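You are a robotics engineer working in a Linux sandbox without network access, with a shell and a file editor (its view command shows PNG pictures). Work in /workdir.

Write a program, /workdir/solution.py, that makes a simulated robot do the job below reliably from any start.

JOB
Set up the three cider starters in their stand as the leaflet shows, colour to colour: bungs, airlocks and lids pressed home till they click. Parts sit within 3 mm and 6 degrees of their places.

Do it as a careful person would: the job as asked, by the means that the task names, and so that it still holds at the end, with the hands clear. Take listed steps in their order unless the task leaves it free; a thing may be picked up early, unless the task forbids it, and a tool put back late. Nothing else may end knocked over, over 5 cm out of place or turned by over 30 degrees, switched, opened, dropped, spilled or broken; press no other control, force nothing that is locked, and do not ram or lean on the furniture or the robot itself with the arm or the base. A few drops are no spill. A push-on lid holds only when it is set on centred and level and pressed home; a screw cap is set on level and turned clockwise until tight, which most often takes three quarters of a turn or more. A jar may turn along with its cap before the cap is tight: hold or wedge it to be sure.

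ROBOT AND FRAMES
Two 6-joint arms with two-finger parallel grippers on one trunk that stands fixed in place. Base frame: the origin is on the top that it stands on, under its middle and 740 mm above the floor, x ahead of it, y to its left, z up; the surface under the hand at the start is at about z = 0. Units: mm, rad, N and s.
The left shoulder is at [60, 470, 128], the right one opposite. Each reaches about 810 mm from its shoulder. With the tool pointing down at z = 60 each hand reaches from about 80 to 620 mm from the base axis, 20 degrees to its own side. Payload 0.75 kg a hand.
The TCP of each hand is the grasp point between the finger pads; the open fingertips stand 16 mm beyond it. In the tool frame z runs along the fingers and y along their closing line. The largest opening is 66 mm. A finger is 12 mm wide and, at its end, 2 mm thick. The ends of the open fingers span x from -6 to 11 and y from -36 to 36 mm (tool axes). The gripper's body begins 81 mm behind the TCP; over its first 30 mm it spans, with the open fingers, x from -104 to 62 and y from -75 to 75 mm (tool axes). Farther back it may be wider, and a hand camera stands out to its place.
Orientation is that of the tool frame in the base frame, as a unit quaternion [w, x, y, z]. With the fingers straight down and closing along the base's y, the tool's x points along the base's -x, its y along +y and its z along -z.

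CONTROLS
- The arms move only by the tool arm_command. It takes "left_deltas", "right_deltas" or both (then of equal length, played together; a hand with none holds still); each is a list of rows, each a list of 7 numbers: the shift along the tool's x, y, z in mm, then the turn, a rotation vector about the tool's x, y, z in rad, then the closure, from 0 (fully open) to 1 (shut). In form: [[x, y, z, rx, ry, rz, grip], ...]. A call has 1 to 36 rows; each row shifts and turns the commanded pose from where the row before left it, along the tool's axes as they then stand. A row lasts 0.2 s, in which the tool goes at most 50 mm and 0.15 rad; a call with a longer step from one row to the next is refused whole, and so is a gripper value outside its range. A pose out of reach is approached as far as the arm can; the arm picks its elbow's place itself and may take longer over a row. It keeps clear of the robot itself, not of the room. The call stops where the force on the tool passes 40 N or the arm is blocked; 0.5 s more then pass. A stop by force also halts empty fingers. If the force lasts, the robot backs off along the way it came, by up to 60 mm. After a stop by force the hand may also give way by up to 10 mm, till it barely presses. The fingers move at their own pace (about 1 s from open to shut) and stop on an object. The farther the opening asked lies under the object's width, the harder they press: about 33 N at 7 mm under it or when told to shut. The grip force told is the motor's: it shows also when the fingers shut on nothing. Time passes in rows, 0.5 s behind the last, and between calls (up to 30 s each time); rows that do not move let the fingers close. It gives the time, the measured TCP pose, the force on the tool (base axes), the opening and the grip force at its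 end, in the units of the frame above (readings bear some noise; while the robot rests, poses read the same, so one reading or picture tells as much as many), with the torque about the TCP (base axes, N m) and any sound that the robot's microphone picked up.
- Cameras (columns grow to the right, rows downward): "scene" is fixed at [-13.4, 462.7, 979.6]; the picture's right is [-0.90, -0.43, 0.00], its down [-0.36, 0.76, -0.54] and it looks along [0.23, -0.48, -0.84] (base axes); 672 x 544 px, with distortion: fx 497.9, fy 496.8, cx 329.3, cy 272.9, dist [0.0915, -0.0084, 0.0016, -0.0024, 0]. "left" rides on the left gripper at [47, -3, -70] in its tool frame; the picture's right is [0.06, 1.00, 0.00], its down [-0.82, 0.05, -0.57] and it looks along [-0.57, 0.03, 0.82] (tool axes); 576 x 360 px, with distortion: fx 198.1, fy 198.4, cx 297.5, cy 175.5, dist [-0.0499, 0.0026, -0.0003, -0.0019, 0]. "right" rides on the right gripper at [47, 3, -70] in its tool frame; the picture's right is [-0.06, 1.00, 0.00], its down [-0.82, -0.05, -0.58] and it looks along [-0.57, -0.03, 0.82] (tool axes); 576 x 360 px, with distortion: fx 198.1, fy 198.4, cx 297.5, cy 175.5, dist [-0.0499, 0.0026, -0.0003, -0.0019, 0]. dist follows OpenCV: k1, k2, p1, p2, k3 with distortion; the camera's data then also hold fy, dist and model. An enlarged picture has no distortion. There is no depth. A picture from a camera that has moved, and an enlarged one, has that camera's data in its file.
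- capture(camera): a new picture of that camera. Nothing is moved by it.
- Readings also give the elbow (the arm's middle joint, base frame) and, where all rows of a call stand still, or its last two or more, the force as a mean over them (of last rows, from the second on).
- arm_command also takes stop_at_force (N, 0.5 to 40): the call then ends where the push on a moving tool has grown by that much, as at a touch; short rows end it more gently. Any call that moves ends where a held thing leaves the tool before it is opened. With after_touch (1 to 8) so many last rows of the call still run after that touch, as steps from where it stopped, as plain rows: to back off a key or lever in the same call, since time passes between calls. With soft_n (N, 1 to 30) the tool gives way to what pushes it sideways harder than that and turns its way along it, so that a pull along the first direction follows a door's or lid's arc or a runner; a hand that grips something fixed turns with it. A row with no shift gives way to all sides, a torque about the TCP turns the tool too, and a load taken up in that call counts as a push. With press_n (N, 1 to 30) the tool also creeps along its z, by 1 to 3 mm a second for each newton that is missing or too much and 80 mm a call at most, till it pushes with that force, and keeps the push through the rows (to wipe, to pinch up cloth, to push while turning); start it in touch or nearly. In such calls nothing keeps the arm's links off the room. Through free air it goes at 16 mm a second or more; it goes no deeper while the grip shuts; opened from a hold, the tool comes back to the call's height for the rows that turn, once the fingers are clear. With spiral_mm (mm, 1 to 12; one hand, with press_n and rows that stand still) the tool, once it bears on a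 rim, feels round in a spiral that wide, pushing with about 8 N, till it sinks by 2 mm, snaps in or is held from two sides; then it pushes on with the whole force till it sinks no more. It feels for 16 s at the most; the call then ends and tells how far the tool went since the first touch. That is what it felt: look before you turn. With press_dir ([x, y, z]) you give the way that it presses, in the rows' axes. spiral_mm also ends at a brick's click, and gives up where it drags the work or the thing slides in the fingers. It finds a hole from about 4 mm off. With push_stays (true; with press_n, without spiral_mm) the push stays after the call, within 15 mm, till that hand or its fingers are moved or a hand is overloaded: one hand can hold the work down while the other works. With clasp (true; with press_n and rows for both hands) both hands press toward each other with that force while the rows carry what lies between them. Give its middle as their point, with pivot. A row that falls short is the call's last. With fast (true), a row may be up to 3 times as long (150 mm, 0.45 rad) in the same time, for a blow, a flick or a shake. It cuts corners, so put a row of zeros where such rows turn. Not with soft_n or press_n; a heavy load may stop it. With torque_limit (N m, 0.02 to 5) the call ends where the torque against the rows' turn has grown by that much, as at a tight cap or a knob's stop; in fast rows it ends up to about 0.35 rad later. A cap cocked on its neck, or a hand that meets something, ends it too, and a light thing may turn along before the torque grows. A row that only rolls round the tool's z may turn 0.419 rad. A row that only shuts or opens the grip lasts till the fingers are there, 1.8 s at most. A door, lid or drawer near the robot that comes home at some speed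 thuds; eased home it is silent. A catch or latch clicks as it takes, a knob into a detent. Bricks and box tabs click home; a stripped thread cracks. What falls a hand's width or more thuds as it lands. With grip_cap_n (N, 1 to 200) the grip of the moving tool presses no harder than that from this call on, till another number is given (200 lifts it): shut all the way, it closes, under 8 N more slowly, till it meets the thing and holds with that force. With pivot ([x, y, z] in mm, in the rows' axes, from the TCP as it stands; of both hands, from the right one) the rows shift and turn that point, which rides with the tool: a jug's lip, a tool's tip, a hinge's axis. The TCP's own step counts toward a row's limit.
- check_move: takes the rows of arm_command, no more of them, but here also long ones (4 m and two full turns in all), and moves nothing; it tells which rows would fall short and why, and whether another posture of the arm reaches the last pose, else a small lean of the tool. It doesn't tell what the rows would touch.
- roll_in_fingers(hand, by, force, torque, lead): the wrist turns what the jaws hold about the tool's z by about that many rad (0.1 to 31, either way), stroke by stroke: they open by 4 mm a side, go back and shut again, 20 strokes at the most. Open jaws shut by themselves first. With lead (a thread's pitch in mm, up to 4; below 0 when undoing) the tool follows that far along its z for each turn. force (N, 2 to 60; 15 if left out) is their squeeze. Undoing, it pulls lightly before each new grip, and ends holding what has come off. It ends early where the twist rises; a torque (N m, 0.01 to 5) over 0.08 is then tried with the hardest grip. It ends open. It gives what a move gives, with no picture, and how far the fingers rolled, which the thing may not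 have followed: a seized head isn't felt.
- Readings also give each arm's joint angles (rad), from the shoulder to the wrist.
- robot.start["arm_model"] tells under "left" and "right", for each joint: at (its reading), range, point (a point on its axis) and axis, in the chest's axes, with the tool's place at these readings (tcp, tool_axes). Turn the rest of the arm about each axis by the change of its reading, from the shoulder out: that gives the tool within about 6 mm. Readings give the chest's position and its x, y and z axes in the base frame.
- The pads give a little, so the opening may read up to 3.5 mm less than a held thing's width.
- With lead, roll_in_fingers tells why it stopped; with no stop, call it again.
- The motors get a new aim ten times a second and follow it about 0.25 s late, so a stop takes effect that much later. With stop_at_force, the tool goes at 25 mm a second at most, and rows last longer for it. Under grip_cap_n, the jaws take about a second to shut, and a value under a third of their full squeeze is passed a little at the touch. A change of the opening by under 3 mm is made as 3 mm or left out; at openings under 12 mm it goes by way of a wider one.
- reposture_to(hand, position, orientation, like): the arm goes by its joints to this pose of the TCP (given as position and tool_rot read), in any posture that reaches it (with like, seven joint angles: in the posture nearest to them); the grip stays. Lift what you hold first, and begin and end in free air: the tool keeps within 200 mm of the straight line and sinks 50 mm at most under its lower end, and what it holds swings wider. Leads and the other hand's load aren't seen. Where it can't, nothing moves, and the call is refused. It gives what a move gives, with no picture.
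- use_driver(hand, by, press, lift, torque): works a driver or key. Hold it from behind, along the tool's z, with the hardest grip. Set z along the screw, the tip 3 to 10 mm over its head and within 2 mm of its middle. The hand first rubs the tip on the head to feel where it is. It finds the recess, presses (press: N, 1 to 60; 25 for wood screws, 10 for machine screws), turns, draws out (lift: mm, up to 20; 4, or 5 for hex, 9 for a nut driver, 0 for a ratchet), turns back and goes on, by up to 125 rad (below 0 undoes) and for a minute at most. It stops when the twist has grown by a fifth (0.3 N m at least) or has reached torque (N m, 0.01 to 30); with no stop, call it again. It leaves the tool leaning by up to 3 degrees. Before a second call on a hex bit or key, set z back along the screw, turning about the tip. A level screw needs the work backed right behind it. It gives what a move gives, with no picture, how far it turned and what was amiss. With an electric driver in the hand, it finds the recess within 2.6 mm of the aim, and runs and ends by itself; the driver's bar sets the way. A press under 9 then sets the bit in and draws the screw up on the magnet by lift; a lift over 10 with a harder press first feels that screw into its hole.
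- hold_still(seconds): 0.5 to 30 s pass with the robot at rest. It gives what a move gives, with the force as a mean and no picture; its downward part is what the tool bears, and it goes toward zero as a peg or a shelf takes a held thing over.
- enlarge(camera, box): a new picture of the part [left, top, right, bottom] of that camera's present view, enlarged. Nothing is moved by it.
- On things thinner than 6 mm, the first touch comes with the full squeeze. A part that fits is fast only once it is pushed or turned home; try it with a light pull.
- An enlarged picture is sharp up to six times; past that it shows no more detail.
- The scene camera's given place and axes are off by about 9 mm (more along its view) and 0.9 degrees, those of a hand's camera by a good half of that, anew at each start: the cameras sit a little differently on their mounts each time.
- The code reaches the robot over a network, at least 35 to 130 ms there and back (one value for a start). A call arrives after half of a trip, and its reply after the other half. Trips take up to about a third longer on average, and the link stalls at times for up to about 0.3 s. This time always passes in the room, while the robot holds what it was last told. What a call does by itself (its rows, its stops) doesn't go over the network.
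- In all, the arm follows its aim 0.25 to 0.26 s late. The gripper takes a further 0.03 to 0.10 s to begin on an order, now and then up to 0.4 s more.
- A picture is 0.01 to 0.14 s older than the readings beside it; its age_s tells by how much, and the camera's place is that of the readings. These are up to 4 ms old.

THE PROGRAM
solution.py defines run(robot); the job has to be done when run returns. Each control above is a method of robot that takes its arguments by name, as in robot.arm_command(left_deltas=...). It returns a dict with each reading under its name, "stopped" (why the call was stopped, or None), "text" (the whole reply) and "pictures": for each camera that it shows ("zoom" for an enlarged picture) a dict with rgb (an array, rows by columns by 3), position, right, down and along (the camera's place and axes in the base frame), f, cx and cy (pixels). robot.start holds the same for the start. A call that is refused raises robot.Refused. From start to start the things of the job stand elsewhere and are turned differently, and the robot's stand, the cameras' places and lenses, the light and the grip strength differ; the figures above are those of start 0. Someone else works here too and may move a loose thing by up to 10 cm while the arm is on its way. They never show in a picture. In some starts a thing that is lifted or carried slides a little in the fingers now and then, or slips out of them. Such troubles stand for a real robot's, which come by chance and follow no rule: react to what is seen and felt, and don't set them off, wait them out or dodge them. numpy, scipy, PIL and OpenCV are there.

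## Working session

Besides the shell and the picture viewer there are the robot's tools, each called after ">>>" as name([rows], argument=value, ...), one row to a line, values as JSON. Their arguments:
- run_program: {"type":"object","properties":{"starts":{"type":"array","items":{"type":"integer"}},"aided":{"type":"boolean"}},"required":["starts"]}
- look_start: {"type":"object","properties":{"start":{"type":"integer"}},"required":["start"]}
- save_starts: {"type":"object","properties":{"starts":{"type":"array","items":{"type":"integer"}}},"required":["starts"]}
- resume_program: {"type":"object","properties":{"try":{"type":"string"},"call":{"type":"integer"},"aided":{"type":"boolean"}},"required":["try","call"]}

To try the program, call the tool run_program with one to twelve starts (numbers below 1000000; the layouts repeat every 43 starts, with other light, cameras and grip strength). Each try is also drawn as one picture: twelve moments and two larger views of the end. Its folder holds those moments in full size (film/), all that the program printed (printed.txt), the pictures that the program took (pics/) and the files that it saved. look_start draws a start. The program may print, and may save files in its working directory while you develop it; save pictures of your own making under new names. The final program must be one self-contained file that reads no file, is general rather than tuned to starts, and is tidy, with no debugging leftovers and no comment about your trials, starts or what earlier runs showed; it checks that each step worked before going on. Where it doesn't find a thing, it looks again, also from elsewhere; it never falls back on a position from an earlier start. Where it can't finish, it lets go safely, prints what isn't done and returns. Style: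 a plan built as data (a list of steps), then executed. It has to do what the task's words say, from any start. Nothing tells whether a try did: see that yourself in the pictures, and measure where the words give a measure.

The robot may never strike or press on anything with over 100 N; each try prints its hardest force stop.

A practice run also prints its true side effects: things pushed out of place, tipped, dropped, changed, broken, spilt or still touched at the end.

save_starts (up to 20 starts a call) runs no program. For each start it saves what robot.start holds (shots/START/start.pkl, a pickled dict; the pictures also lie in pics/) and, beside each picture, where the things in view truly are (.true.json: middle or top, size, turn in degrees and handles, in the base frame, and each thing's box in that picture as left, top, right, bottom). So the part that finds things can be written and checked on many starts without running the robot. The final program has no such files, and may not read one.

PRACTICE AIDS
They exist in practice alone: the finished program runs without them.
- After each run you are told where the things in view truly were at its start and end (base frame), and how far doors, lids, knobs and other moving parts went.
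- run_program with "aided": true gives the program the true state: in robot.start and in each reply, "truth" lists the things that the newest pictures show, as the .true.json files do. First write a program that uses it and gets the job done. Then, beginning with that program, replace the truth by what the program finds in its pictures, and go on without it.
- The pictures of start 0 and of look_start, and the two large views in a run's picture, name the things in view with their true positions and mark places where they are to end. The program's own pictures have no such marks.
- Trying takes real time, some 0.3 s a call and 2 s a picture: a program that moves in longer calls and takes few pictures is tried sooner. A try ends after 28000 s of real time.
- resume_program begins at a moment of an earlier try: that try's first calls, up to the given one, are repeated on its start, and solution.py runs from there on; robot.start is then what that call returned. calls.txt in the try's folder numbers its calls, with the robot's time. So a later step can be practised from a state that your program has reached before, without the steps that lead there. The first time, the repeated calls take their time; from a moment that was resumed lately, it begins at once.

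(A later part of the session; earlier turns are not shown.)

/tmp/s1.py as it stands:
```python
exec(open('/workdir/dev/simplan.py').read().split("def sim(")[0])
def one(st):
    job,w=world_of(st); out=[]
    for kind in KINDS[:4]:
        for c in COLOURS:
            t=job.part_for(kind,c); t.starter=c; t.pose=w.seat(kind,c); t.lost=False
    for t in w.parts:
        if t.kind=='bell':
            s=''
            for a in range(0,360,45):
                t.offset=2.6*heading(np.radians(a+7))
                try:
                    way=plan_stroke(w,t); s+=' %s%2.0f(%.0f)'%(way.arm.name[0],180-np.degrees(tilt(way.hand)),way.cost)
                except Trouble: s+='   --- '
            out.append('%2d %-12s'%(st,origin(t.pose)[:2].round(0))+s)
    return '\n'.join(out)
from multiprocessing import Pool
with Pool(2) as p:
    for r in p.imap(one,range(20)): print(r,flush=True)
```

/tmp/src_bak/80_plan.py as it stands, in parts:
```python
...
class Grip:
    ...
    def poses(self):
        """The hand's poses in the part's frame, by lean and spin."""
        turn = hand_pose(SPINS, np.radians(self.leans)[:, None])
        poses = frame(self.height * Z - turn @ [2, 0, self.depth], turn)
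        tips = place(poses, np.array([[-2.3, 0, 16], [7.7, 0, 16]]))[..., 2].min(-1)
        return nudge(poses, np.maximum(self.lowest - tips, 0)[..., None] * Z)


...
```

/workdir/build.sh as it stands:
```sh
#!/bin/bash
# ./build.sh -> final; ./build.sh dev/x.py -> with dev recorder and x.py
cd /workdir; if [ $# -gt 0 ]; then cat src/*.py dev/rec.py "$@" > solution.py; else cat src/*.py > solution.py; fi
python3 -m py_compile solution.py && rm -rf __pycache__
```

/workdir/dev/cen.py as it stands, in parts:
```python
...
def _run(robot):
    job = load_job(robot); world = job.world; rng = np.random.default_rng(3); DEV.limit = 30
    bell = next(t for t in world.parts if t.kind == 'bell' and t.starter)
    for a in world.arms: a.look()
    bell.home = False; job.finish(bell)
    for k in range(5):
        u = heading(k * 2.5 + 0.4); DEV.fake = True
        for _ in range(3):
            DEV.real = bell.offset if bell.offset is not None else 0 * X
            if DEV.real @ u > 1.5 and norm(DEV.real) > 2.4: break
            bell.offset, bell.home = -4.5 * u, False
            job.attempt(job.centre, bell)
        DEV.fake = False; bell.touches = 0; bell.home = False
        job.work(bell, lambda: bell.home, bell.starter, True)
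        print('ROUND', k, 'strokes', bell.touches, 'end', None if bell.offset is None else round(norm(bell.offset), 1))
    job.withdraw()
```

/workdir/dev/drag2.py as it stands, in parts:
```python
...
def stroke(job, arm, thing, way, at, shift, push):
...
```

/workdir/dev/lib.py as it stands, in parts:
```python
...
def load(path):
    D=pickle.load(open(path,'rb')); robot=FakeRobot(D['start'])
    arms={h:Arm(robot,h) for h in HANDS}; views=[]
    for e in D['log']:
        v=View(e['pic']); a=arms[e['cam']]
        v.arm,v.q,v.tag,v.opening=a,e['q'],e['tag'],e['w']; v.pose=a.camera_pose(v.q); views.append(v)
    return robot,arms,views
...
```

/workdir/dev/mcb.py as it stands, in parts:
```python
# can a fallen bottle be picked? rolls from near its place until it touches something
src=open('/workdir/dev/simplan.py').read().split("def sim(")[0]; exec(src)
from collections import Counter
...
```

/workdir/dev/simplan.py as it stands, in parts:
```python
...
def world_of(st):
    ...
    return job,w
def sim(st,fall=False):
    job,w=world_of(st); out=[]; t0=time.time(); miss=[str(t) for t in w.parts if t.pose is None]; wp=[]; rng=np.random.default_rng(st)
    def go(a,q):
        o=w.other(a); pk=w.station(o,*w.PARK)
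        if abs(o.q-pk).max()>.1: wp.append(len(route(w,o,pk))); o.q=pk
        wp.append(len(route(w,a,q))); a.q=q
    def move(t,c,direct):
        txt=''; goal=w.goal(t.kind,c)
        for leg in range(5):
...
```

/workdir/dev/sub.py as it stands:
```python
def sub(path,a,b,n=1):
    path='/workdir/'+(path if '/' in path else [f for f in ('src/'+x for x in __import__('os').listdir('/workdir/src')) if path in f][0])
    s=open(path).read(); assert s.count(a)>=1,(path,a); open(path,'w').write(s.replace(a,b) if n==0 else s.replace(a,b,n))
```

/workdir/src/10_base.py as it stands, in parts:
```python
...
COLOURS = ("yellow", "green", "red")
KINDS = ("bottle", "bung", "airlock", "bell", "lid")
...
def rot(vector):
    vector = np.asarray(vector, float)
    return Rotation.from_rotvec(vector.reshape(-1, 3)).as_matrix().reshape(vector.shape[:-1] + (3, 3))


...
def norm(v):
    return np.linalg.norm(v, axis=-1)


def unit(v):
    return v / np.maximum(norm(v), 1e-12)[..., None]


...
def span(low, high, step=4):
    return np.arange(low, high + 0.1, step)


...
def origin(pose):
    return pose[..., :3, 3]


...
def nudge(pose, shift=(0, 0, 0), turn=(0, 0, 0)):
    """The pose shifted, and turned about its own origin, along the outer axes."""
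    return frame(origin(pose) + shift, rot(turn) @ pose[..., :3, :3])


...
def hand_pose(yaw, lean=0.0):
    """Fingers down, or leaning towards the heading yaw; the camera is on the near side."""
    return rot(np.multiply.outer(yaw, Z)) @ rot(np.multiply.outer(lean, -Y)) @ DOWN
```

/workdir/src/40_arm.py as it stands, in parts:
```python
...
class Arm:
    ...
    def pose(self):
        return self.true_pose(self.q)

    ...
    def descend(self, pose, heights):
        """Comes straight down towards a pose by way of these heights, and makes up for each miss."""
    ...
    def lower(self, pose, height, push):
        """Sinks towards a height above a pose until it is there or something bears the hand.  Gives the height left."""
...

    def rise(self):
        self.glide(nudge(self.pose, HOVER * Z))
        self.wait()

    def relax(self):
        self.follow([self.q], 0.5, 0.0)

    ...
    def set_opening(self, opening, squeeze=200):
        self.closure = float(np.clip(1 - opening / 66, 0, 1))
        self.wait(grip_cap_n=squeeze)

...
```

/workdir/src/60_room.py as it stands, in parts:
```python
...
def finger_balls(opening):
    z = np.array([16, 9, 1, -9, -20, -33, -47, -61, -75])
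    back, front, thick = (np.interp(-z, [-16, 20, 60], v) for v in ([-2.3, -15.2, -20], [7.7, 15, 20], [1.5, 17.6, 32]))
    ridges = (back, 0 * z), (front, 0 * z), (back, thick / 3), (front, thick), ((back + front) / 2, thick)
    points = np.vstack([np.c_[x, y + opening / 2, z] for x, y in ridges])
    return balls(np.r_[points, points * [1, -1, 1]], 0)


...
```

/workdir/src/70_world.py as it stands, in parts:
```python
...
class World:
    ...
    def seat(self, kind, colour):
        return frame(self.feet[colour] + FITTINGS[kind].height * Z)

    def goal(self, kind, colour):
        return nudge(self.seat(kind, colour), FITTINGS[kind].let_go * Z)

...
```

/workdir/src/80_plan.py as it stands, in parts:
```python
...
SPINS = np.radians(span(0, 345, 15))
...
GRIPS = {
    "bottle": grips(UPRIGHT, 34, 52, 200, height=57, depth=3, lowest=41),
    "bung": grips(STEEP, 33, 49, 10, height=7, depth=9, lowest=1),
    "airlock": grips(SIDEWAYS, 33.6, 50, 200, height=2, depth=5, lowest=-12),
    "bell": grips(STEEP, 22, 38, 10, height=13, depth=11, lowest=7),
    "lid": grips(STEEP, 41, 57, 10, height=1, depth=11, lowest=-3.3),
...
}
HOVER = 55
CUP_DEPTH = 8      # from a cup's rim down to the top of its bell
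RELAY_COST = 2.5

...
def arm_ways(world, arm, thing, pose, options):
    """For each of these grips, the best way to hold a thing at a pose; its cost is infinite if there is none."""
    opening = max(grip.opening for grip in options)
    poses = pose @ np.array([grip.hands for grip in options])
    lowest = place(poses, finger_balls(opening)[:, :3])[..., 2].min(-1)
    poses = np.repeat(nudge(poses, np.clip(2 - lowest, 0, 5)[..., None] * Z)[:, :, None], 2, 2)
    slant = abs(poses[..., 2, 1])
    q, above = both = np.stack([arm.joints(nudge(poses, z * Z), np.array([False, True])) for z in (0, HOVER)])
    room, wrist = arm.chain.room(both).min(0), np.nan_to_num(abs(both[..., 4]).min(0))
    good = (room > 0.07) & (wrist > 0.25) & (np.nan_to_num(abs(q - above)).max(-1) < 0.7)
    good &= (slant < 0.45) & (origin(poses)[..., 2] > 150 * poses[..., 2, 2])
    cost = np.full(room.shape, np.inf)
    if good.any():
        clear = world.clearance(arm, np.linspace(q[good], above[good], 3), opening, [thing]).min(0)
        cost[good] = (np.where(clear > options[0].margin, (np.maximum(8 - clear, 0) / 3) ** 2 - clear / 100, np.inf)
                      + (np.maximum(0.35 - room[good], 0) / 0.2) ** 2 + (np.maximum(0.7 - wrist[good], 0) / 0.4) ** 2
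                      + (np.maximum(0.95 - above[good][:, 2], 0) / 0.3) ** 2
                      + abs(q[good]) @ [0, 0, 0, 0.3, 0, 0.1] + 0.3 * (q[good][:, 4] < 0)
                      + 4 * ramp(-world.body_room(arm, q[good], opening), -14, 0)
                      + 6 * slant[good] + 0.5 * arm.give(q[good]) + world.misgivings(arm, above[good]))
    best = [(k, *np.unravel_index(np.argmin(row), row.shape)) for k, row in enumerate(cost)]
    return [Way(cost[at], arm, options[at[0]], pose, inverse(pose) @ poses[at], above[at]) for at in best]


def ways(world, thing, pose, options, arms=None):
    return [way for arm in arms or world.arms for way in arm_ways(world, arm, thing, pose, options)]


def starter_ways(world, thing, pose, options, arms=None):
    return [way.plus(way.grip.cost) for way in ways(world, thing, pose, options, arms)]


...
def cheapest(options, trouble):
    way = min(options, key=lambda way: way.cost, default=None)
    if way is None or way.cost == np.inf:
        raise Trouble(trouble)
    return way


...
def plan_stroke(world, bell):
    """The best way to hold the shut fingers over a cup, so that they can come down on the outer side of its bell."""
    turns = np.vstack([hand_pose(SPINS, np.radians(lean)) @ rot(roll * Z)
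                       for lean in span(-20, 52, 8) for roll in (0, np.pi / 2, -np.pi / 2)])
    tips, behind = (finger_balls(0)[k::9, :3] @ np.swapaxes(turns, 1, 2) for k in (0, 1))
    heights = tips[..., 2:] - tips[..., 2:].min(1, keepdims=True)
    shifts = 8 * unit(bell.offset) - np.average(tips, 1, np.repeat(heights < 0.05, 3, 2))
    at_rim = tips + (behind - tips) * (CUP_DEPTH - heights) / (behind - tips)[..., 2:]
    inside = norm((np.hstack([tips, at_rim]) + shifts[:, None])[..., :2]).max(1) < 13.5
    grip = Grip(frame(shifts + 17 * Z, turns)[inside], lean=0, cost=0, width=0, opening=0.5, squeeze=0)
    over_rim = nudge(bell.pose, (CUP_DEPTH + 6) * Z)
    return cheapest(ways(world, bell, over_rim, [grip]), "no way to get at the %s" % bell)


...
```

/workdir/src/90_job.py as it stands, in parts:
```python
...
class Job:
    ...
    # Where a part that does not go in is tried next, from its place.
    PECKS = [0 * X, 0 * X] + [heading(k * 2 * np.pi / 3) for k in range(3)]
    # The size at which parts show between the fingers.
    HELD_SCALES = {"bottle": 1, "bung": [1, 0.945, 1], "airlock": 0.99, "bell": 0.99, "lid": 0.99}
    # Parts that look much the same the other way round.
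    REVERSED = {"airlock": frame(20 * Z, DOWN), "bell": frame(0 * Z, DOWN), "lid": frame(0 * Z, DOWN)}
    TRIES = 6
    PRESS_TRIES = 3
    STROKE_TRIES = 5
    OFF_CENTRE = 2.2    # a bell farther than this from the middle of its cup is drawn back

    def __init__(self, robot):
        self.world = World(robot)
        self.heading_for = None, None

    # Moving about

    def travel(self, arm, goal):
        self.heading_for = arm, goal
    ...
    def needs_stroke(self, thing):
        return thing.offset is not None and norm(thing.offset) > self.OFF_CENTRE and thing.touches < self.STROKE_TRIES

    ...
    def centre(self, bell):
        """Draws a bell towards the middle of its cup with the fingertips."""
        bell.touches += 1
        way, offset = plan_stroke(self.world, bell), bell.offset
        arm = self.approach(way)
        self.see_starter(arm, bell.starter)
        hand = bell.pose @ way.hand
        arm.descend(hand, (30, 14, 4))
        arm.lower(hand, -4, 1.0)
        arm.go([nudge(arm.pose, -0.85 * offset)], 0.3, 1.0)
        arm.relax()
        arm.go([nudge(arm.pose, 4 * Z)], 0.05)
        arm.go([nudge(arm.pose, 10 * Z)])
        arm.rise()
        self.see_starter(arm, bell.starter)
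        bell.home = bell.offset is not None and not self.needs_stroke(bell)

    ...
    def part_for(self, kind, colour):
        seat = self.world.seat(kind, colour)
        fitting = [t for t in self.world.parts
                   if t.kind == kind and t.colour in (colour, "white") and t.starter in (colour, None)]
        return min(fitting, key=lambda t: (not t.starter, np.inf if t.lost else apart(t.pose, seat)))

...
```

```bash
cd /workdir && export OMP_NUM_THREADS=1 OPENBLAS_NUM_THREADS=1; cat src/60_room.py | sed -n 1,67p; cat > /tmp/s2.py <<'E'
exec(open('/workdir/dev/simplan.py').read().split("def sim(")[0])
for st in (1,6,17,19):
    job,w=world_of(st)
    for kind in KINDS[:4]:
        for c in COLOURS:
            t=job.part_for(kind,c); t.starter=c; t.pose=w.seat(kind,c); t.lost=False
    t=max((t for t in w.parts if t.kind=='bell'),key=lambda t:t.pose[0,3])
    print(st,origin(t.pose).round(0),[(x.arm.name[0],x.grip.lean,round(x.cost,1)) for x in starter_ways(w,t,w.goal('bell',t.starter),GRIPS['bell']) if x.cost<np.inf])
for lean in span(-20,52,8):
  s=''
  for roll in (0,np.pi/2):
    turns=hand_pose(SPINS,np.radians(lean))@rot(roll*Z)
    tips, behind = (finger_balls(0)[k::9, :3] @ np.swapaxes(turns, 1, 2) for k in (0, 1))
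    heights = tips[..., 2:] - tips[..., 2:].min(1, keepdims=True)
    for r in (8,6):
        shifts = r * X - np.average(tips, 1, np.repeat(heights < 0.05, 3, 2))
        at_rim = tips + (behind - tips) * (CUP_DEPTH - heights) / (behind - tips)[..., 2:]
        inside = norm((np.hstack([tips, at_rim]) + shifts[:, None])[..., :2]).max(1) < 13.5
        s+=' '+''.join('.#'[int(i)] for i in inside)
  print('%3d'%lean,s)
E
python3 /tmp/s2.py
```

```text
# --------------------------------------------------------------- clearance

def balls(points, radius):
    return np.c_[points, np.full(len(points), radius)]


def finger_balls(opening):
    z = np.array([16, 9, 1, -9, -20, -33, -47, -61, -75])
    back, front, thick = (np.interp(-z, [-16, 20, 60], v) for v in ([-2.3, -15.2, -20], [7.7, 15, 20], [1.5, 17.6, 32]))
    ridges = (back, 0 * z), (front, 0 * z), (back, thick / 3), (front, thick), ((back + front) / 2, thick)
    points = np.vstack([np.c_[x, y + opening / 2, z] for x, y in ridges])
    return balls(np.r_[points, points * [1, -1, 1]], 0)


# The hand's body and camera, and the forearm and upper arm by their share of the link: balls with a margin.
HAND_BALLS = np.vstack([
    balls(grid([-17, 17], span(-66, 66, 22), [-94]), 17),
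    balls(grid([48], [-9, 9], [-70, -90]), 19),
    balls(grid([-82, -55], [-12, 12], [-113, -130]), 26),
    balls(grid([-91], [-9, 9], [-95]), 19),
    balls(grid([-15, 15], [-15, 15], [-115, -140]), 30),
    balls(grid([0], [0], [-170, -200]), 40),
])
# Solids of each kind: (half sizes of a box, or radius and half height of a cylinder; height of the middle).
SOLIDS = {
    "stand": [((150, 48, 16), 0)], "lost stand": [((250, 150, 16), 0)], "holder": [((85, 22, 13), 0)],
    "bottle": [((28, 44), -17), ((23, 4), 31), ((17, 13), 48)],
    "bung": [((16.5, 7), 6), ((11.7, 6), -7)], "airlock": [((17, 23), 10), ((4, 10), -23)],
    "bell": [((11, 17), 0)], "lid": [((20.5, 5.5), 0)],
    "mast": [((56, 40), 40), ((38, 600), 600)], "base": [((112, 10), 10), ((76, 50), 50), ((90, 45), 140)],
    "leaflet": [((3, 212, 145), 143)], "prop": [((60, 212, 60), 60)],
}


def surface(kind):
    """Points on a part's surface, in its own frame."""
    profile = [(radius, z + h) for (radius, half), z in SOLIDS[kind]
               for h in np.linspace(-half, half, 2 + int(half / 15))]
    return rings(*profile)[::4]


def bodies(kind):
    """The outlines of a thing's solids."""
    return [Edge(z * Z + (grid(*np.outer(size, [-1, 1])) if len(size) == 3 else rings((size[0], -size[1]), size)))
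            for size, z in SOLIDS[kind]]


def distance(kind, pose, points):
    """The distance of points from a thing's surface; below zero inside."""
    local, least = (points - origin(pose)) @ pose[:3, :3], np.inf
    for size, z in SOLIDS[kind]:
        flat = abs(local - z * Z)
        over = (flat if len(size) == 3 else np.stack([norm(flat[..., :2]), flat[..., 2]], -1)) - size
        least = np.minimum(least, norm(np.maximum(over, 0)) + np.minimum(over.max(-1), 0))
    return least


def arm_balls(arm, q, opening, errors=None):
    """Balls (x, y, z, radius) that cover an arm at the joint readings q."""
    pose = arm.true_pose(q, errors)
    elbow, wrist = np.moveaxis(arm.chain.links(q)[2][..., 2:4, None, :], -3, 0)
    share = np.linspace(0, 1, 7)[:, None]
    hand = np.vstack([finger_balls(opening), HAND_BALLS])
    points = np.concatenate([place(pose, hand[:, :3]), elbow + share * (wrist - elbow)], -2)
    return points, np.r_[hand[:, 3], [50] * len(share)]
1 [446.  -9. 165.] [('l', 38, np.float64(2.4)), ('l', 50, np.float64(4.6)), ('l', 60, np.float64(7.0)), ('r', 38, np.float64(2.2)), ('r', 50, np.float64(4.6)), ('r', 60, np.float64(6.9))]
6 [424.  12. 165.] [('l', 25, np.float64(3.2)), ('l', 38, np.float64(2.2)), ('l', -25, np.float64(5.0)), ('l', 50, np.float64(4.6)), ('l', 60, np.float64(6.9)), ('r', 38, np.float64(2.3)), ('r', 50, np.float64(4.6)), ('r', 60, np.float64(6.9))]
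17 [417.  95. 165.] [('l', 12, np.float64(1.3)), ('l', 25, np.float64(1.2)), ('l', -12, np.float64(2.4)), ('l', 38, np.float64(2.0)), ('l', -25, np.float64(2.8)), ('l', 50, np.float64(4.5)), ('l', 60, np.float64(6.9)), ('r', 50, np.float64(4.7)), ('r', 60, np.float64(7.2))]
19 [447.  35. 165.] [('l', 25, np.float64(2.7)), ('l', 38, np.float64(2.2)), ('l', -25, np.float64(4.3)), ('l', 50, np.float64(4.6)), ('l', 60, np.float64(7.0)), ('r', 38, np.float64(3.6)), ('r', 50, np.float64(4.6)), ('r', 60, np.float64(7.0))]
-20  .....#.............#.... #######...........###### ............#####....... ...........########.....
-12  #####...............#### ######.............##### .................#...... #...........############
 -4  ####.................### #####...............#### ..................##.... #...........############
  4  .........#######........ .......###########...... .................##..... #...........############
 12  ...........###.......... ......#############..... ...................#.... #...........############
 20  ........................ .....###############.... #...................#### ##................######
 28  ........................ ....##.............##... #...................#### ##..................####
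 36  ........................ ...##...............##.. #.....................## ##....................##
 44  ........................ ###...................## ........................ ........................
 52  ........................ ........................ ........................ ........................
```

```bash
cd /workdir && python3 - <<'E'
exec(open('/workdir/dev/sub.py').read())
sub('plan','for lean in span(-20, 52, 8) for roll','for lean in span(-20, 36, 8) for roll')
E
./build.sh dev/full.py dev/cen.py
```

```text
(no output)
```

>>> resume_program(try="029_start46", call=246, aided=true)

```text
start 46: the program ran to its end; ended at 714 s after 340 calls; force stops 0; side effects: none; picture: runs/032_start46/film.png
truly, at the start (base frame, mm): bottle stand middle [383.0, 128.0, 16.0], turned -90.0 degrees; yellow starter bottle middle [512.0, 353.0, 61.0], turned -78.0 degrees; float bell middle [463.0, 58.0, 17.0], turned 143.0 degrees; green starter bottle middle [321.0, 586.0, 61.0], turned 124.0 degrees; float bell middle [615.0, -60.0, 17.0], turned -23.0 degrees; red starter bottle middle [599.0, 569.0, 61.0], turned -122.0 degrees; float bell middle [510.0, -177.0, 17.0], turned 35.0 degrees; yellow bung middle [89.0, 332.0, 13.0], turned -25.0 degrees; yellow airlock middle [500.0, -19.0, 17.0], turned 156.0 degrees; yellow airlock lid middle [209.0, 69.0, 6.0], turned 110.0 degrees; green bung middle [270.0, 179.0, 13.0], turned 88.0 degrees; green airlock middle [149.0, -77.0, 17.0], turned 48.0 degrees; green airlock lid middle [279.0, -188.0, 6.0], turned 108.0 degrees; red bung middle [362.0, 466.0, 13.0], turned 134.0 degrees; red airlock middle [183.0, -163.0, 17.0], turned 166.0 degrees; red airlock lid middle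 [267.0, -26.0, 6.0], turned 102.0 degrees
truly, at the end (base frame, mm): bottle stand middle [383.0, 128.0, 16.0], turned -90.0 degrees; yellow starter bottle middle [512.0, 353.0, 61.0], turned -78.0 degrees; float bell middle [387.0, 32.0, 165.0], turned 176.0 degrees; green starter bottle middle [321.0, 586.0, 61.0], turned 124.0 degrees; float bell middle [615.0, -60.0, 17.0], turned -23.0 degrees; red starter bottle middle [386.0, 33.0, 69.0], turned 162.0 degrees; float bell middle [510.0, -177.0, 17.0], turned 35.0 degrees; yellow bung middle [89.0, 332.0, 13.0], turned -25.0 degrees; yellow airlock middle [500.0, -19.0, 17.0], turned 156.0 degrees; yellow airlock lid middle [209.0, 69.0, 6.0], turned 110.0 degrees; green bung middle [270.0, 179.0, 13.0], turned 88.0 degrees; green airlock middle [149.0, -77.0, 17.0], turned 48.0 degrees; green airlock lid middle [279.0, -188.0, 6.0], turned 108.0 degrees; red bung middle [386.0, 33.0, 131.0], turned 72.0 degrees; red airlock middle [386.0, 33.0, 157.0], turned -152.0 degrees; red airlock lid middle [267.0, -26.0, 6.0], turned 102.0 degrees
Trouble: the bell is out of sight
  out d 4.5 dir  158 l lean -1/-20 left -1.0 got [6.9 1.6] now 2.9
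d 2.9 dir -163 l lean -0/20 left -1.8 got [-0.1 -0.4] now 2.9
Trouble: no way to get at the bell
Trouble: no way to get at the bell
Trouble: no way to get at the bell
Trouble: no way to get at the bell
ROUND 0 strokes 5 end 2.9
  out d 2.9 dir -138 l lean -0/20 left -1.7 got [-0.4  0.3] now 2.8
  out d 2.8 dir -139 l lean 1/21 left -1.8 got [0.6 0.6] now 2.0
  out d 2.0 dir -138 l lean 0/19 left -1.6 got [ 2.1 -0.4] now 2.9
Trouble: the bell is out of sight
Trouble: the bell is out of sight
d 2.9 dir   -7 l lean 12/-0 left -2.3 got [ 2.5 -0.3] now 0.6
ROUND 1 strokes 3 end 0.6
  out d 0.6 dir  -25 l lean 12/-0 left -0.9 got [ 3.3 -0.2] now 2.8
d 2.8 dir  -92 l lean 0/20 left -1.5 got [ 0.5 -0.3] now 2.3
d 2.3 dir -101 l lean -1/21 left -1.8 got [0.5 0.2] now 1.8
ROUND 2 strokes 2 end 1.8
  out d 1.8 dir  135 l lean 1/-20 left -1.1 got [1.3 0.1] now 0.8
  out d 0.8 dir  120 l lean -0/-21 left -1.4 got [2.1 1. ] now 1.8
  out d 1.8 dir  134 l lean -1/-21 left -0.9 got [1.6 0.3] now 3.4
Trouble: the bell is out of sight
Trouble: the bell is out of sight
d 3.4 dir    2 l lean 13/-0 left -1.1 got [4.8 1.3] now 1.9
ROUND 3 strokes 3 end 1.9
  out d 1.9 dir -161 l lean -1/20 left -1.8 got [ 0.7 -0.2] now 1.9
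  out d 1.9 dir -163 l lean 0/21 left -1.7 got [1.3 0.2] now 2.8
d 2.8 dir  126 l lean -0/-21 left -2.0 got [ 1.4 -0.6] now 1.5
ROUND 4 strokes 1 end 1.5
calls 340 t 714.3
```

```bash
cd /workdir && ls runs | tail -3 && grep -v "sink\|descend" runs/032_start46/trace.txt | cut -c1-150 | head -90
```

```text
030_start43
031_start46
032_start46
   2 t   0 FINISH bell
   5 t 326   at left [386.  34. 276.] q [-0.91  0.39  0.93 -0.05  1.39  0.14] miss [-0.8 -0.3 -0.2]
   6 t 326     white 1.0
   6 t 326   see_starter bell sup 0.89/1.00 moved [-0.3 -0.7  0.3] est-true [-0.5 -1.3  2.7] tilt 0/0 true [386.  35. 165.]
   9 t 334   at left [378.  30. 269.] q [-0.97  0.47  0.82  0.07  1.52  2.98] miss [ 0.1 -0.9 -0.3]
  10 t 334     white None
  10 t 334   see_starter bell sup 0.95/0.95 moved [0. 0. 0.] est-true [-0.5 -1.3  2.7] tilt 0/0 true [386.  35. 165.]
  10 t 334 RECOVER the bell is out of sight
  16 t 348   at left [386.  33. 268.] q [-0.85  0.57  0.64 -0.23  1.67 -0.89] miss [ 0.2  0.5 -1.6]
  17 t 348     white 1.0
  17 t 348   see_starter bell sup 0.95/1.00 moved [-0.1  2.1 -1. ] est-true [-0.6  0.8  1.7] tilt 0/0 true [386.  35. 165.]
  29 t 360     white 1.0
  29 t 360   see_starter bell sup 0.96/0.96 moved [-0.3 -0.  -0.2] est-true [-2.9 -0.3  1.5] tilt 0/0 true [388.  36. 165.]
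  32 t 366   at left [385.  34. 269.] q [-1.02  0.57  0.64  0.24  1.68  0.88] miss [-1.7 -2.1  1.1]
  33 t 366     white 1.0
  33 t 366   see_starter bell sup 0.92/0.97 moved [ 0.3 -1.6  1. ] est-true [-2.6 -1.8  2.4] tilt 0/0 true [388.  36. 165.]
  45 t 378     white 1.0
  45 t 378   see_starter bell sup 0.89/1.00 moved [-0.5 -0.  -0.1] est-true [-2.1 -1.9  2.4] tilt 0/0 true [387.  36. 165.]
  45 t 378 RECOVER no way to get at the bell
  47 t 380 RECOVER no way to get at the bell
  49 t 382 RECOVER no way to get at the bell
  51 t 383 RECOVER no way to get at the bell
  53 t 385 FINISH bell
  56 t 391   at left [387.  34. 278.] q [-0.91  0.4   0.92 -0.05  1.4   0.15] miss [ 1.5 -0.   1.8]
  57 t 391     white 1.0
  57 t 391   see_starter bell sup 0.88/1.00 moved [0.9 0.1 0.5] est-true [-1.2 -1.8  2.9] tilt 0/0 true [387.  36. 165.]
  60 t 397   at left [390.  31. 267.] q [-0.91  0.5   0.77 -0.04  1.54  1.7 ] miss [ 0.5 -0.3 -2.2]
  61 t 397     white 1.0
  61 t 397   see_starter bell sup 0.95/1.00 moved [ 0.1 -0.5 -0.6] est-true [-1.  -2.2  2.3] tilt 0/0 true [387.  36. 165.]
  77 t 413     white 1.0
  77 t 413   see_starter bell sup 0.96/1.00 moved [-0.5  0.5 -0.1] est-true [-1.5 -1.7  2.2] tilt 0/0 true [387.  36. 165.]
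  80 t 415   at left [390.  32. 270.] q [-0.91  0.5   0.76 -0.04  1.55  1.7 ] miss [0.9 0.8 1.6]
  81 t 415     white 1.0
  81 t 415   see_starter bell sup 0.96/1.00 moved [0.4 0.2 0.1] est-true [-1.2 -1.5  2.3] tilt 0/0 true [387.  36. 165.]
  97 t 430     white 1.0
  97 t 430   see_starter bell sup 0.94/1.00 moved [ 0.3 -0.2 -0. ] est-true [ 0.1 -0.7  2.3] tilt 0/0 true [386.  35. 165.]
 100 t 433   at left [388.  31. 269.] q [-0.92  0.51  0.75 -0.04  1.56  1.71] miss [-1.8 -0.   0.5]
 101 t 433     white 1.0
 101 t 433   see_starter bell sup 0.95/1.00 moved [-1.   0.4 -0.1] est-true [-0.9 -0.3  2.2] tilt 0/0 true [386.  35. 165.]
 113 t 445     white 1.0
 113 t 445   see_starter bell sup 0.95/1.00 moved [ 0.3 -0.3  0.2] est-true [ 0.4 -1.6  2.3] tilt 0/0 true [385.  36. 165.]
 116 t 449   at left [382.  38. 267.] q [-1.04  0.64  0.51  0.32  1.8   2.2 ] miss [ 0.6 -1.6 -1.8]
 117 t 449     white None
 117 t 449   see_starter bell sup 0.97/0.97 moved [0. 0. 0.] est-true [ 0.4 -1.6  2.3] tilt 0/0 true [385.  36. 165.]
 117 t 449 RECOVER the bell is out of sight
 122 t 454   at left [383.  40. 270.] q [-1.04  0.64  0.51  0.32  1.8   2.21] miss [1.1 0.6 0.4]
 123 t 454     white None
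 123 t 454   see_starter bell sup 0.97/0.97 moved [0. 0. 0.] est-true [ 0.4 -1.6  2.3] tilt 0/0 true [385.  36. 165.]
 123 t 454 RECOVER the bell is out of sight
 129 t 469   at left [383.  40. 265.] q [-0.9   0.69  0.4  -0.08  1.87 -2.75] miss [-1.1 -1.1 -4.3]
 130 t 469     white 1.0
 130 t 469   see_starter bell sup 0.80/0.94 moved [-1.3  0.8  0.6] est-true [-0.9 -0.8  2.9] tilt 0/0 true [385.  36. 165.]
 143 t 483     white 1.0
 143 t 483   see_starter bell sup 0.85/1.00 moved [-0.2  0.1 -0.3] est-true [-1.2  1.2  2.6] tilt 0/0 true [385.  34. 165.]
 146 t 486   at left [380.  39. 268.] q [-0.9   0.65  0.46 -0.09  1.84 -2.76] miss [-1.1 -1.  -1.8]
 147 t 486     white 1.0
 147 t 486   see_starter bell sup 0.81/1.00 moved [ 0.1 -0.5 -0.9] est-true [-1.   0.7  1.7] tilt 0/0 true [385.  34. 165.]
 162 t 502     white 1.0
 162 t 502   see_starter bell sup 0.81/1.00 moved [ 0.   0.6 -1. ] est-true [-3.   4.3  0.7] tilt 0/0 true [387.  31. 165.]
 166 t 514   at left [382.  27. 267.] q [-0.93  0.49  0.78 -0.03  1.53  1.69] miss [-1.4 -0.1 -0.2]
 167 t 514     white 1.0
 167 t 514   see_starter bell sup 0.94/0.94 moved [ 1.7 -0.9  1.3] est-true [-1.3  3.4  2. ] tilt 0/0 true [387.  31. 165.]
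 180 t 527     white 1.0
 180 t 527   see_starter bell sup 0.95/0.96 moved [ 0.2 -0.1  0.2] est-true [-1.1  3.3  2.2] tilt 0/0 true [387.  31. 165.]
 183 t 530   at left [387.  27. 268.] q [-0.92  0.5   0.76 -0.04  1.53  1.7 ] miss [ 0.8  0.4 -0.9]
 184 t 530     white 1.0
 184 t 530   see_starter bell sup 0.95/0.95 moved [0.5 0.4 0. ] est-true [-0.6  3.7  2.2] tilt 0/0 true [387.  31. 165.]
 197 t 542     white 1.0
 197 t 542   see_starter bell sup 0.96/1.00 moved [-0.6 -0.3 -0.2] est-true [-1.2  2.4  2. ] tilt 0/0 true [387.  32. 165.]
 200 t 552   at left [388.  31. 267.] q [-0.95  0.5   0.76  0.06  1.54 -1.72] miss [-0.9 -0.3 -1.2]
 201 t 552     white 1.0
 201 t 552   see_starter bell sup 0.93/1.00 moved [-1.6  1.  -0.5] est-true [-2.8  3.4  1.5] tilt 0/0 true [387.  32. 165.]
 213 t 563     white 1.0
 213 t 563   see_starter bell sup 0.94/1.00 moved [-0.   0.2 -0. ] est-true [-2.9  2.6  1.4] tilt 0/0 true [387.  33. 165.]
 216 t 567   at left [389.  30. 267.] q [-0.91  0.5   0.77 -0.04  1.53 -1.44] miss [ 0.2 -1.5 -0.6]
 217 t 567     white 1.0
 217 t 567   see_starter bell sup 0.93/1.00 moved [ 1.  -0.3  0.4] est-true [-1.9  2.2  1.8] tilt 0/0 true [387.  33. 165.]
 229 t 578     white 1.0
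 229 t 578   see_starter bell sup 0.96/1.00 moved [-0.3 -0.   0.3] est-true [-1.2  0.2  2.1] tilt 0/0 true [386.  35. 165.]
 232 t 582   at left [387.  30. 269.] q [-0.95  0.49  0.78  0.06  1.53 -1.72] miss [-0.9 -2.1  0.3]
 233 t 582     white 1.0
 233 t 582   see_starter bell sup 0.94/1.00 moved [-0.2 -0.1 -0.4] est-true [-1.3  0.1  1.7] tilt 0/0 true [386.  35. 165.]
 247 t 595     white 1.0
 247 t 595   see_starter bell sup 0.93/0.97 moved [-0.5  0.3 -0.1] est-true [-0.9 -1.6  1.6] tilt 0/0 true [385.  37. 165.]
 251 t 606   at left [378.  39. 268.] q [-1.05  0.63  0.54  0.31  1.79  2.21] miss [-3.1 -2.  -0.3]
 252 t 606     white 1.0
 252 t 606   see_starter bell sup 0.96/0.96 moved [ 0.3 -1.7 -1.1] est-true [-0.6 -3.4  0.5] tilt 0/0 true [385.  37. 165.]
 264 t 619     white None
 264 t 619   see_starter bell sup 0.99/0.99 moved [0. 0. 0.] est-true [-1.6 -0.4  0.5] tilt 0/0 true [386.  34. 165.]
 264 t 619 RECOVER the bell is out of sight
```

```bash
cd /workdir && export OMP_NUM_THREADS=1 OPENBLAS_NUM_THREADS=1; cat > /tmp/s3.py <<'E'
import pickle,sys,numpy as np
np.set_printoptions(suppress=True,precision=1,linewidth=200)
for run in sys.argv[1:]:
    L=pickle.load(open(run+'/log.pkl','rb'))['log']
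    cur=[]
    def bell(r):
        T=r.get('truth') or []
        a=[t for t in T if t['name']=='float bell' and t['centre'][2]>100]
        return np.array(a[0]['centre'][:2]) if a else None
    last=None
    for i,e in enumerate(L):
        r=e['reply']
        if e['name']=='enlarge':
            b=bell(r)
            if len(cur)>=8 and min(p[2] for p in cur)<225:
                P=np.array(cur); k=len(P)-6
                print(i,'z %.1f'%P[k,2],'stroke',P[k+1]-P[k],'relax',P[k+2]-P[k],'lift',P[k+3]-P[k],'bell',b-last, 'touch', P[k]-P[k-1])
            cur=[]; last=b
        elif 'left_position' in r: cur.append(np.array(r['left_position' if 'left_deltas' in e['args'] else 'right_position']))
E
python3 /tmp/s3.py runs/032_start46; cat runs/030_start43/printed.txt | cut -c1-130
```

```text
28 z 195.7 stroke [ 0.3 -0.1  0. ] relax [0.5 1.  2.3] lift [ 1.   0.7 12.5] bell [2. 1.] touch [3.3 0.9 0.2]
44 z 195.4 stroke [ 0.1 -0.5  0.2] relax [ 0.  -0.4  0.1] lift [-0.7  0.1  9.4] bell [-1.  0.] touch [ 0.1 -0.1  0. ]
76 z 195.4 stroke [-0.3  0.2  0.8] relax [-0.1 -0.3  5.2] lift [ 0.3  0.4 12.8] bell [0. 0.] touch [-1.7  1.1  0.1]
96 z 195.5 stroke [-0.8  0.   2.2] relax [ 0.3 -1.5  5.6] lift [ 0.8 -2.6 15.8] bell [-1. -1.] touch [-2.5 -0.4  0.3]
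112 z 195.5 stroke [-0.5 -0.2  0.1] relax [-1.5 -0.9  9.5] lift [-0.2 -2.2 12.9] bell [-1.  1.] touch [-3.5  1.4  0.2]
142 z 196.3 stroke [ 0.  -0.2  0. ] relax [ 0.  -0.6  3. ] lift [ 0.8 -1.8 12.7] bell [ 0. -2.] touch [-0.2 -2.3  0.1]
161 z 196.5 stroke [ 0.   0.2 -0.1] relax [0.3 0.  3.1] lift [ 0.3 -0.1 12.8] bell [ 2. -3.] touch [ 2.7 -3.6  0.2]
179 z 195.1 stroke [-0.8  0.5  0.3] relax [-1.1  0.4  4.8] lift [ 0.1  0.6 12.1] bell [0. 0.] touch [-0.9  1.2 -0.1]
196 z 195.2 stroke [-0.4  0.   0.4] relax [-0.5  0.   4.5] lift [ 0.1 -1.1 12.7] bell [0. 1.] touch [-0.8  1.   0.1]
212 z 195.6 stroke [-0.2  0.3  0. ] relax [0.4 0.  2.8] lift [ 0.6 -0.1 10.3] bell [0. 1.] touch [-0.6  2.9  0.5]
228 z 195.5 stroke [0.3 0.6 0.1] relax [0.  0.1 0. ] lift [-0.4  1.1  5.9] bell [-1.  2.] touch [-1.5  3.3  0.4]
246 z 195.8 stroke [-0.1  0.2  0. ] relax [-0.7  0.5  1.5] lift [ 0.   1.5 10.9] bell [-1.  2.] touch [-1.1  2.8  0.3]
263 z 196.3 stroke [ 0.  -0.3  0.1] relax [ 0.8 -1.8  1.8] lift [ 0.9 -2.5 11.9] bell [ 1. -3.] touch [ 0.  -3.9  0.2]
288 z 196.7 stroke [ 0.2 -0.8 -0.1] relax [ 0.1 -0.8  2.6] lift [ 0.3 -1.3 13. ] bell [ 1. -1.] touch [ 1.1 -1.9  0.4]
305 z 195.6 stroke [ 0.7 -0.7  0.1] relax [ 0.4 -0.7  0.4] lift [ 0.5 -1.1 11. ] bell [ 0. -2.] touch [-1.1 -1.5  0.1]
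322 z 195.7 stroke [ 0.3 -0.2  0.2] relax [ 0.1 -0.5  0. ] lift [ 0.7 -0.1 12. ] bell [ 0. -1.] touch [-1.4 -2.5  0.1]
338 z 195.5 stroke [ 0.8  0.6 -0.1] relax [0.7 1.5 0.4] lift [ 1.2  1.5 11.3] bell [0. 2.] touch [-0.2  2.5  0.4]
lean 12 right
d 2.1 dir -128 back 4 push 1 got [ 0.7 -0.5] left 1.4 at [-3.   0.3] moved [1.6 0.3] [ 1.2 -0. ]
d 1.4 dir -148 back 6 push 1 got [ 3.8 -0.1] left 0.5 at [-4.9 -0.1] moved [ 3.4 -0.3] [5.2 0.2]
d 2.4 dir   34 back 4 push 2.5 got [-0.3 -0.2] left 0.0 at [-3.8 -0.2] moved [ 3.8 -0.8] [ 6.3 -0.5]
d 2.7 dir   31 back 6 push 2.5 got [ 0.5 -0.2] left 5.6 at [-7.6 -0.2] moved [3.1 0.7] [5.1 0.2]
d 2.3 dir   27 back 4 push 1 got [ 0.1 -0.4] left 4.0 at [-5.8  0.1] moved [3.7 0.1] [5.5 0.5]
d 2.2 dir   16 back 6 push 1 got [0.3 0. ] left 6.7 at [-6.4 -0. ] moved [0.8 0.3] [3.  0.9]
d 1.9 dir   17 back 4 push 2.5 got [0.1 0.3] left 5.2 at [-4.9 -0. ] moved [ 2.2 -1. ] [ 3.7 -1.3]
d 1.8 dir   26 back 6 push 2.5 got [-0. -0.] left 5.7 at [-7.2  0.1] moved [ 3.4 -0. ] [3.5 0.4]
d 1.8 dir   25 back 4 push 1 got [ 0.1 -0.1] left 5.1 at [-4.3  0.3] moved [ 2.7 -0.7] [ 4.4 -1. ]
d 1.7 dir   22 back 6 push 1 got [ 0.2 -0.1] left 5.5 at [-8.1  0. ] moved [ 3.1 -0.5] [ 4.  -0.6]
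d 1.6 dir   18 back 4 push 2.5 got [-0.4 -0.4] left -0.5 at [-4.5 -0.6] moved [3.5 0.2] [4.6 1.4]
d 2.0 dir    5 back 6 push 2.5 got [ 0.4 -0.1] left 5.2 at [-7.1  0.6] moved [ 2.1 -1.4] [ 3.5 -1.5]
d 1.6 dir    3 back 4 push 1 got [ 0. -0.] left 4.9 at [-6.4  0.4] moved [ 3.3 -1.2] [ 2.7 -0.3]
d 1.6 dir    1 back 6 push 1 got [0.4 0. ] left 5.4 at [-6.4 -0. ] moved [3.6 0.3] [ 5.9 -0.1]
d 1.2 dir    4 back 4 push 2.5 got [0.2 0.2] left -0.5 at [-4.8  1.1] moved [ 1.9 -0.2] [ 3.4 -0. ]
d 1.0 dir  176 back 6 push 2.5 got [1.2 0.2] left -0.3 at [-6.1 -0.5] moved [1.2 0.2] [0.9 1. ]
calls 199 t 546.0
```

```bash
cd /workdir && python3 - <<'E'
exec(open('/workdir/dev/sub.py').read())
sub('job','''        """Draws a bell towards the middle of its cup with the fingertips."""
''','''        """Draws a bell towards the middle of its cup with the shut fingertips."""
''')
sub('job','''        hand = bell.pose @ way.hand
        arm.descend(hand, (30, 14, 4))
        arm.lower(hand, -4, 1.0)
        arm.go([nudge(arm.pose, -0.85 * offset)], 0.3, 1.0)
        arm.relax()
        arm.go([nudge(arm.pose, 4 * Z)], 0.05)
        arm.go([nudge(arm.pose, 10 * Z)])
        arm.rise()
        self.see_starter''','''        arm.set_opening(SHUT)
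        arm.stroke(bell.pose @ way.hand, -offset)
        arm.set_opening(way.grip.opening)
        self.see_starter''')
sub('job','''    STROKE_TRIES = 5
    OFF_CENTRE = 2.2    # a bell farther than this from the middle of its cup is drawn back
''','''    # How far off the middle of its cup a bell may stay, after no stroke, one stroke, and so on.
    BELL_PLAY = (2.0, 2.1, 2.2, 2.4, 2.6, np.inf)
''')
sub('job','''norm(thing.offset) > self.OFF_CENTRE and thing.touches < self.STROKE_TRIES''','''norm(thing.offset) > self.BELL_PLAY[thing.touches]''')
sub('arm','''    def rise(self):''','''    def stroke(self, pose, shift):
        """Comes down lightly on something at a pose, draws it along by a shift, and lifts off."""
        self.descend(pose, (30, 14, 4))
        self.lower(pose, -4, 1.0)
        goal = nudge(self.pose, shift)
        for _ in range(3):
            if (origin(goal) - origin(self.pose)) @ unit(shift) > 0.8:
                self.go([goal], 0.3, 1.0)
        self.relax()
        self.go([nudge(self.pose, 4 * Z)], 0.05)
        self.go([nudge(self.pose, 10 * Z)])
        self.rise()

    def rise(self):''')
sub('plan','''HOVER = 55
''','''HOVER = 55
SHUT = 0.5         # the opening at which the fingers all but touch
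''')
sub('plan','''    slant = abs(poses[..., 2, 1])
''','''    slant = abs(poses[..., 2, 1]) * (options[0].squeeze > 0)
''')
sub('plan','''lean=0, cost=0, width=0, opening=0.5, squeeze=0)
    over_rim = nudge(bell.pose, (CUP_DEPTH + 6) * Z)
    return cheapest(ways(world, bell, over_rim, [grip]), "no way to get at the %s" % bell)
''','''lean=0, cost=0, width=0, opening=SHUT, squeeze=0, margin=5)
    over_rim = nudge(bell.pose, (CUP_DEPTH + 6) * Z)
    way = cheapest(ways(world, bell, over_rim, [grip]), "no way to get at the %s" % bell)
    return replace(way, grip=replace(grip, opening=30))
''')
sub('plan','''    """The best way to hold the shut fingers over a cup, so that they can come down on the outer side of its bell."""
''','''    """The best way for the shut fingers to come down on the outer side of a bell in its cup.

    Drawn by its middle, the bell would only rock.  The fingers come and go open, so as not to hide it."""
''')
sub('dev/cen.py','''bell.offset, bell.home = -4.5 * u, False''','''bell.offset, bell.home, bell.touches = -4.5 * u, False, 0''')
E
./build.sh dev/full.py dev/cen.py; export OMP_NUM_THREADS=1 OPENBLAS_NUM_THREADS=1; python3 /tmp/s1.py > /tmp/s1.out; grep -e '---' /tmp/s1.out; head -12 /tmp/s1.out
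```

```text
 1 [446.  -9.]  r36(2) r36(2) r36(2)   ---    ---    ---  l36(2) l36(2)
 6 [424.  12.]  r36(2) r36(2) r36(2)   ---    ---  l36(2) l36(2) l36(2)
17 [407.   1.]  r36(2) r36(2) r36(2) r28(5)   ---  l36(2) l36(2) l36(2)
19 [447.  35.]  l36(2) r36(5) r36(4)   ---    ---  l36(3) l36(2) l36(2)
 0 [ 308. -125.] r 4(1) r 4(1) r 4(1) r 4(1) r 4(1) r 4(1) r 4(1) r 4(1)
 0 [ 219. -159.] r 4(1) r 4(1) r 4(1) r 4(1) r 4(1) r 4(1) r 4(1) r 4(1)
 0 [ 131. -193.] r12(1) r 4(1) r 4(1) r12(1) r 4(1) r 4(1) r 4(1) r 4(1)
 1 [423.  83.]  l20(2) l20(2) l20(2) l12(2) l12(3) l20(2) l20(2) l20(2)
 1 [446.  -9.]  r36(2) r36(2) r36(2)   ---    ---    ---  l36(2) l36(2)
 1 [400. 175.]  l 4(1) l 4(1) l 4(1) l 4(1) l 4(1) l 4(1) l 4(1) l12(1)
 2 [306.  87.]  l 4(1) l 4(1) l 4(1) l 4(1) l 4(1) l 4(1) l12(1) l12(1)
 2 [116.  83.]  l 4(1) l 4(1) l 4(1) l 4(1) l 4(1) l 4(1) l 4(1) l 4(1)
 2 [211.  85.]  l 4(1) l 4(1) l 4(1) l 4(1) l 4(1) l 4(1) l 4(1) l 4(1)
 3 [387. 223.]  l 4(1) l 4(1) l 4(1) l 4(1) l 4(1) l 4(1) l 4(1) l 4(1)
 3 [387. 128.]  l12(1) l 4(1) l 4(1) l 4(1) l 4(1) l 4(1) l12(1) l12(1)
 3 [387.  33.]  l28(2) r36(2) r36(2) l12(5) l20(5) l28(2) l28(2) l28(2)
```

>>> resume_program(try="029_start46", call=246, aided=true)

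```text
start 46: the program ran to its end; ended at 690 s after 317 calls; force stops 0; side effects: none; picture: runs/033_start46/film.png
truly, at the start (base frame, mm): bottle stand middle [383.0, 128.0, 16.0], turned -90.0 degrees; yellow starter bottle middle [512.0, 353.0, 61.0], turned -78.0 degrees; float bell middle [463.0, 58.0, 17.0], turned 143.0 degrees; green starter bottle middle [321.0, 586.0, 61.0], turned 124.0 degrees; float bell middle [615.0, -60.0, 17.0], turned -23.0 degrees; red starter bottle middle [599.0, 569.0, 61.0], turned -122.0 degrees; float bell middle [510.0, -177.0, 17.0], turned 35.0 degrees; yellow bung middle [89.0, 332.0, 13.0], turned -25.0 degrees; yellow airlock middle [500.0, -19.0, 17.0], turned 156.0 degrees; yellow airlock lid middle [209.0, 69.0, 6.0], turned 110.0 degrees; green bung middle [270.0, 179.0, 13.0], turned 88.0 degrees; green airlock middle [149.0, -77.0, 17.0], turned 48.0 degrees; green airlock lid middle [279.0, -188.0, 6.0], turned 108.0 degrees; red bung middle [362.0, 466.0, 13.0], turned 134.0 degrees; red airlock middle [183.0, -163.0, 17.0], turned 166.0 degrees; red airlock lid middle [267.0, -26.0, 6.0], turned 102.0 degrees
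truly, at the end (base frame, mm): bottle stand middle [383.0, 128.0, 16.0], turned -90.0 degrees; yellow starter bottle middle [512.0, 353.0, 61.0], turned -78.0 degrees; float bell middle [388.0, 32.0, 165.0], turned 175.0 degrees; green starter bottle middle [321.0, 586.0, 61.0], turned 124.0 degrees; float bell middle [615.0, -60.0, 17.0], turned -23.0 degrees; red starter bottle middle [386.0, 33.0, 69.0], turned 162.0 degrees; float bell middle [510.0, -177.0, 17.0], turned 35.0 degrees; yellow bung middle [89.0, 332.0, 13.0], turned -25.0 degrees; yellow airlock middle [500.0, -19.0, 17.0], turned 156.0 degrees; yellow airlock lid middle [209.0, 69.0, 6.0], turned 110.0 degrees; green bung middle [270.0, 179.0, 13.0], turned 88.0 degrees; green airlock middle [149.0, -77.0, 17.0], turned 48.0 degrees; green airlock lid middle [279.0, -188.0, 6.0], turned 108.0 degrees; red bung middle [386.0, 33.0, 131.0], turned 73.0 degrees; red airlock middle [386.0, 33.0, 157.0], turned -151.0 degrees; red airlock lid middle [267.0, -26.0, 6.0], turned 102.0 degrees
  out d 2.0 dir  145 l lean -1/-28 left -0.6 got [ 2.2 -1.2] now 3.3
d 3.3 dir  123 r lean -0/-35 left -1.1 got [1.9 0.6] now 1.6
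ROUND 0 strokes 1 end 1.6
  out d 1.6 dir -124 l lean -1/29 left -1.9 got [ 2.2 -1.4] now 2.2
  out d 2.2 dir -124 l lean -1/29 left -1.8 got [ 1.6 -0.3] now 3.4
d 3.4 dir -129 r lean 1/36 left 0.9 got [ 2.2 -0.3] now 1.2
ROUND 1 strokes 1 end 1.2
  out d 1.2 dir -137 r lean -1/37 left 0.2 got [ 3.  -0.5] now 1.9
  out d 1.9 dir -136 r lean -1/37 left 0.7 got [1.1 0.7] now 2.9
d 2.9 dir  -85 l lean -0/29 left -1.7 got [0.4 0.1] now 2.5
d 2.5 dir   83 l lean -1/-29 left -0.9 got [ 0.2 -0.6] now 2.4
d 2.4 dir  -98 l lean -0/28 left -1.8 got [ 0.8 -0. ] now 1.6
ROUND 2 strokes 3 end 1.6
  out d 1.6 dir  120 l lean 1/-28 left -2.0 got [2.2 2.1] now 1.4
  out d 1.4 dir  120 l lean 0/-28 left -2.0 got [ 2.2 -0.7] now 3.4
d 3.4 dir -131 r lean -0/36 left -1.5 got [ 2.1 -0.8] now 1.5
ROUND 3 strokes 1 end 1.5
  out d 1.5 dir  -84 r lean 0/35 left -1.4 got [2.  0.8] now 1.6
  out d 1.6 dir  -86 r lean 0/35 left -0.7 got [1.5 0. ] now 3.0
d 3.0 dir  154 l lean -1/-29 left -2.2 got [ 3.1 -2. ] now 2.0
ROUND 4 strokes 1 end 2.0
calls 317 t 690.3
```

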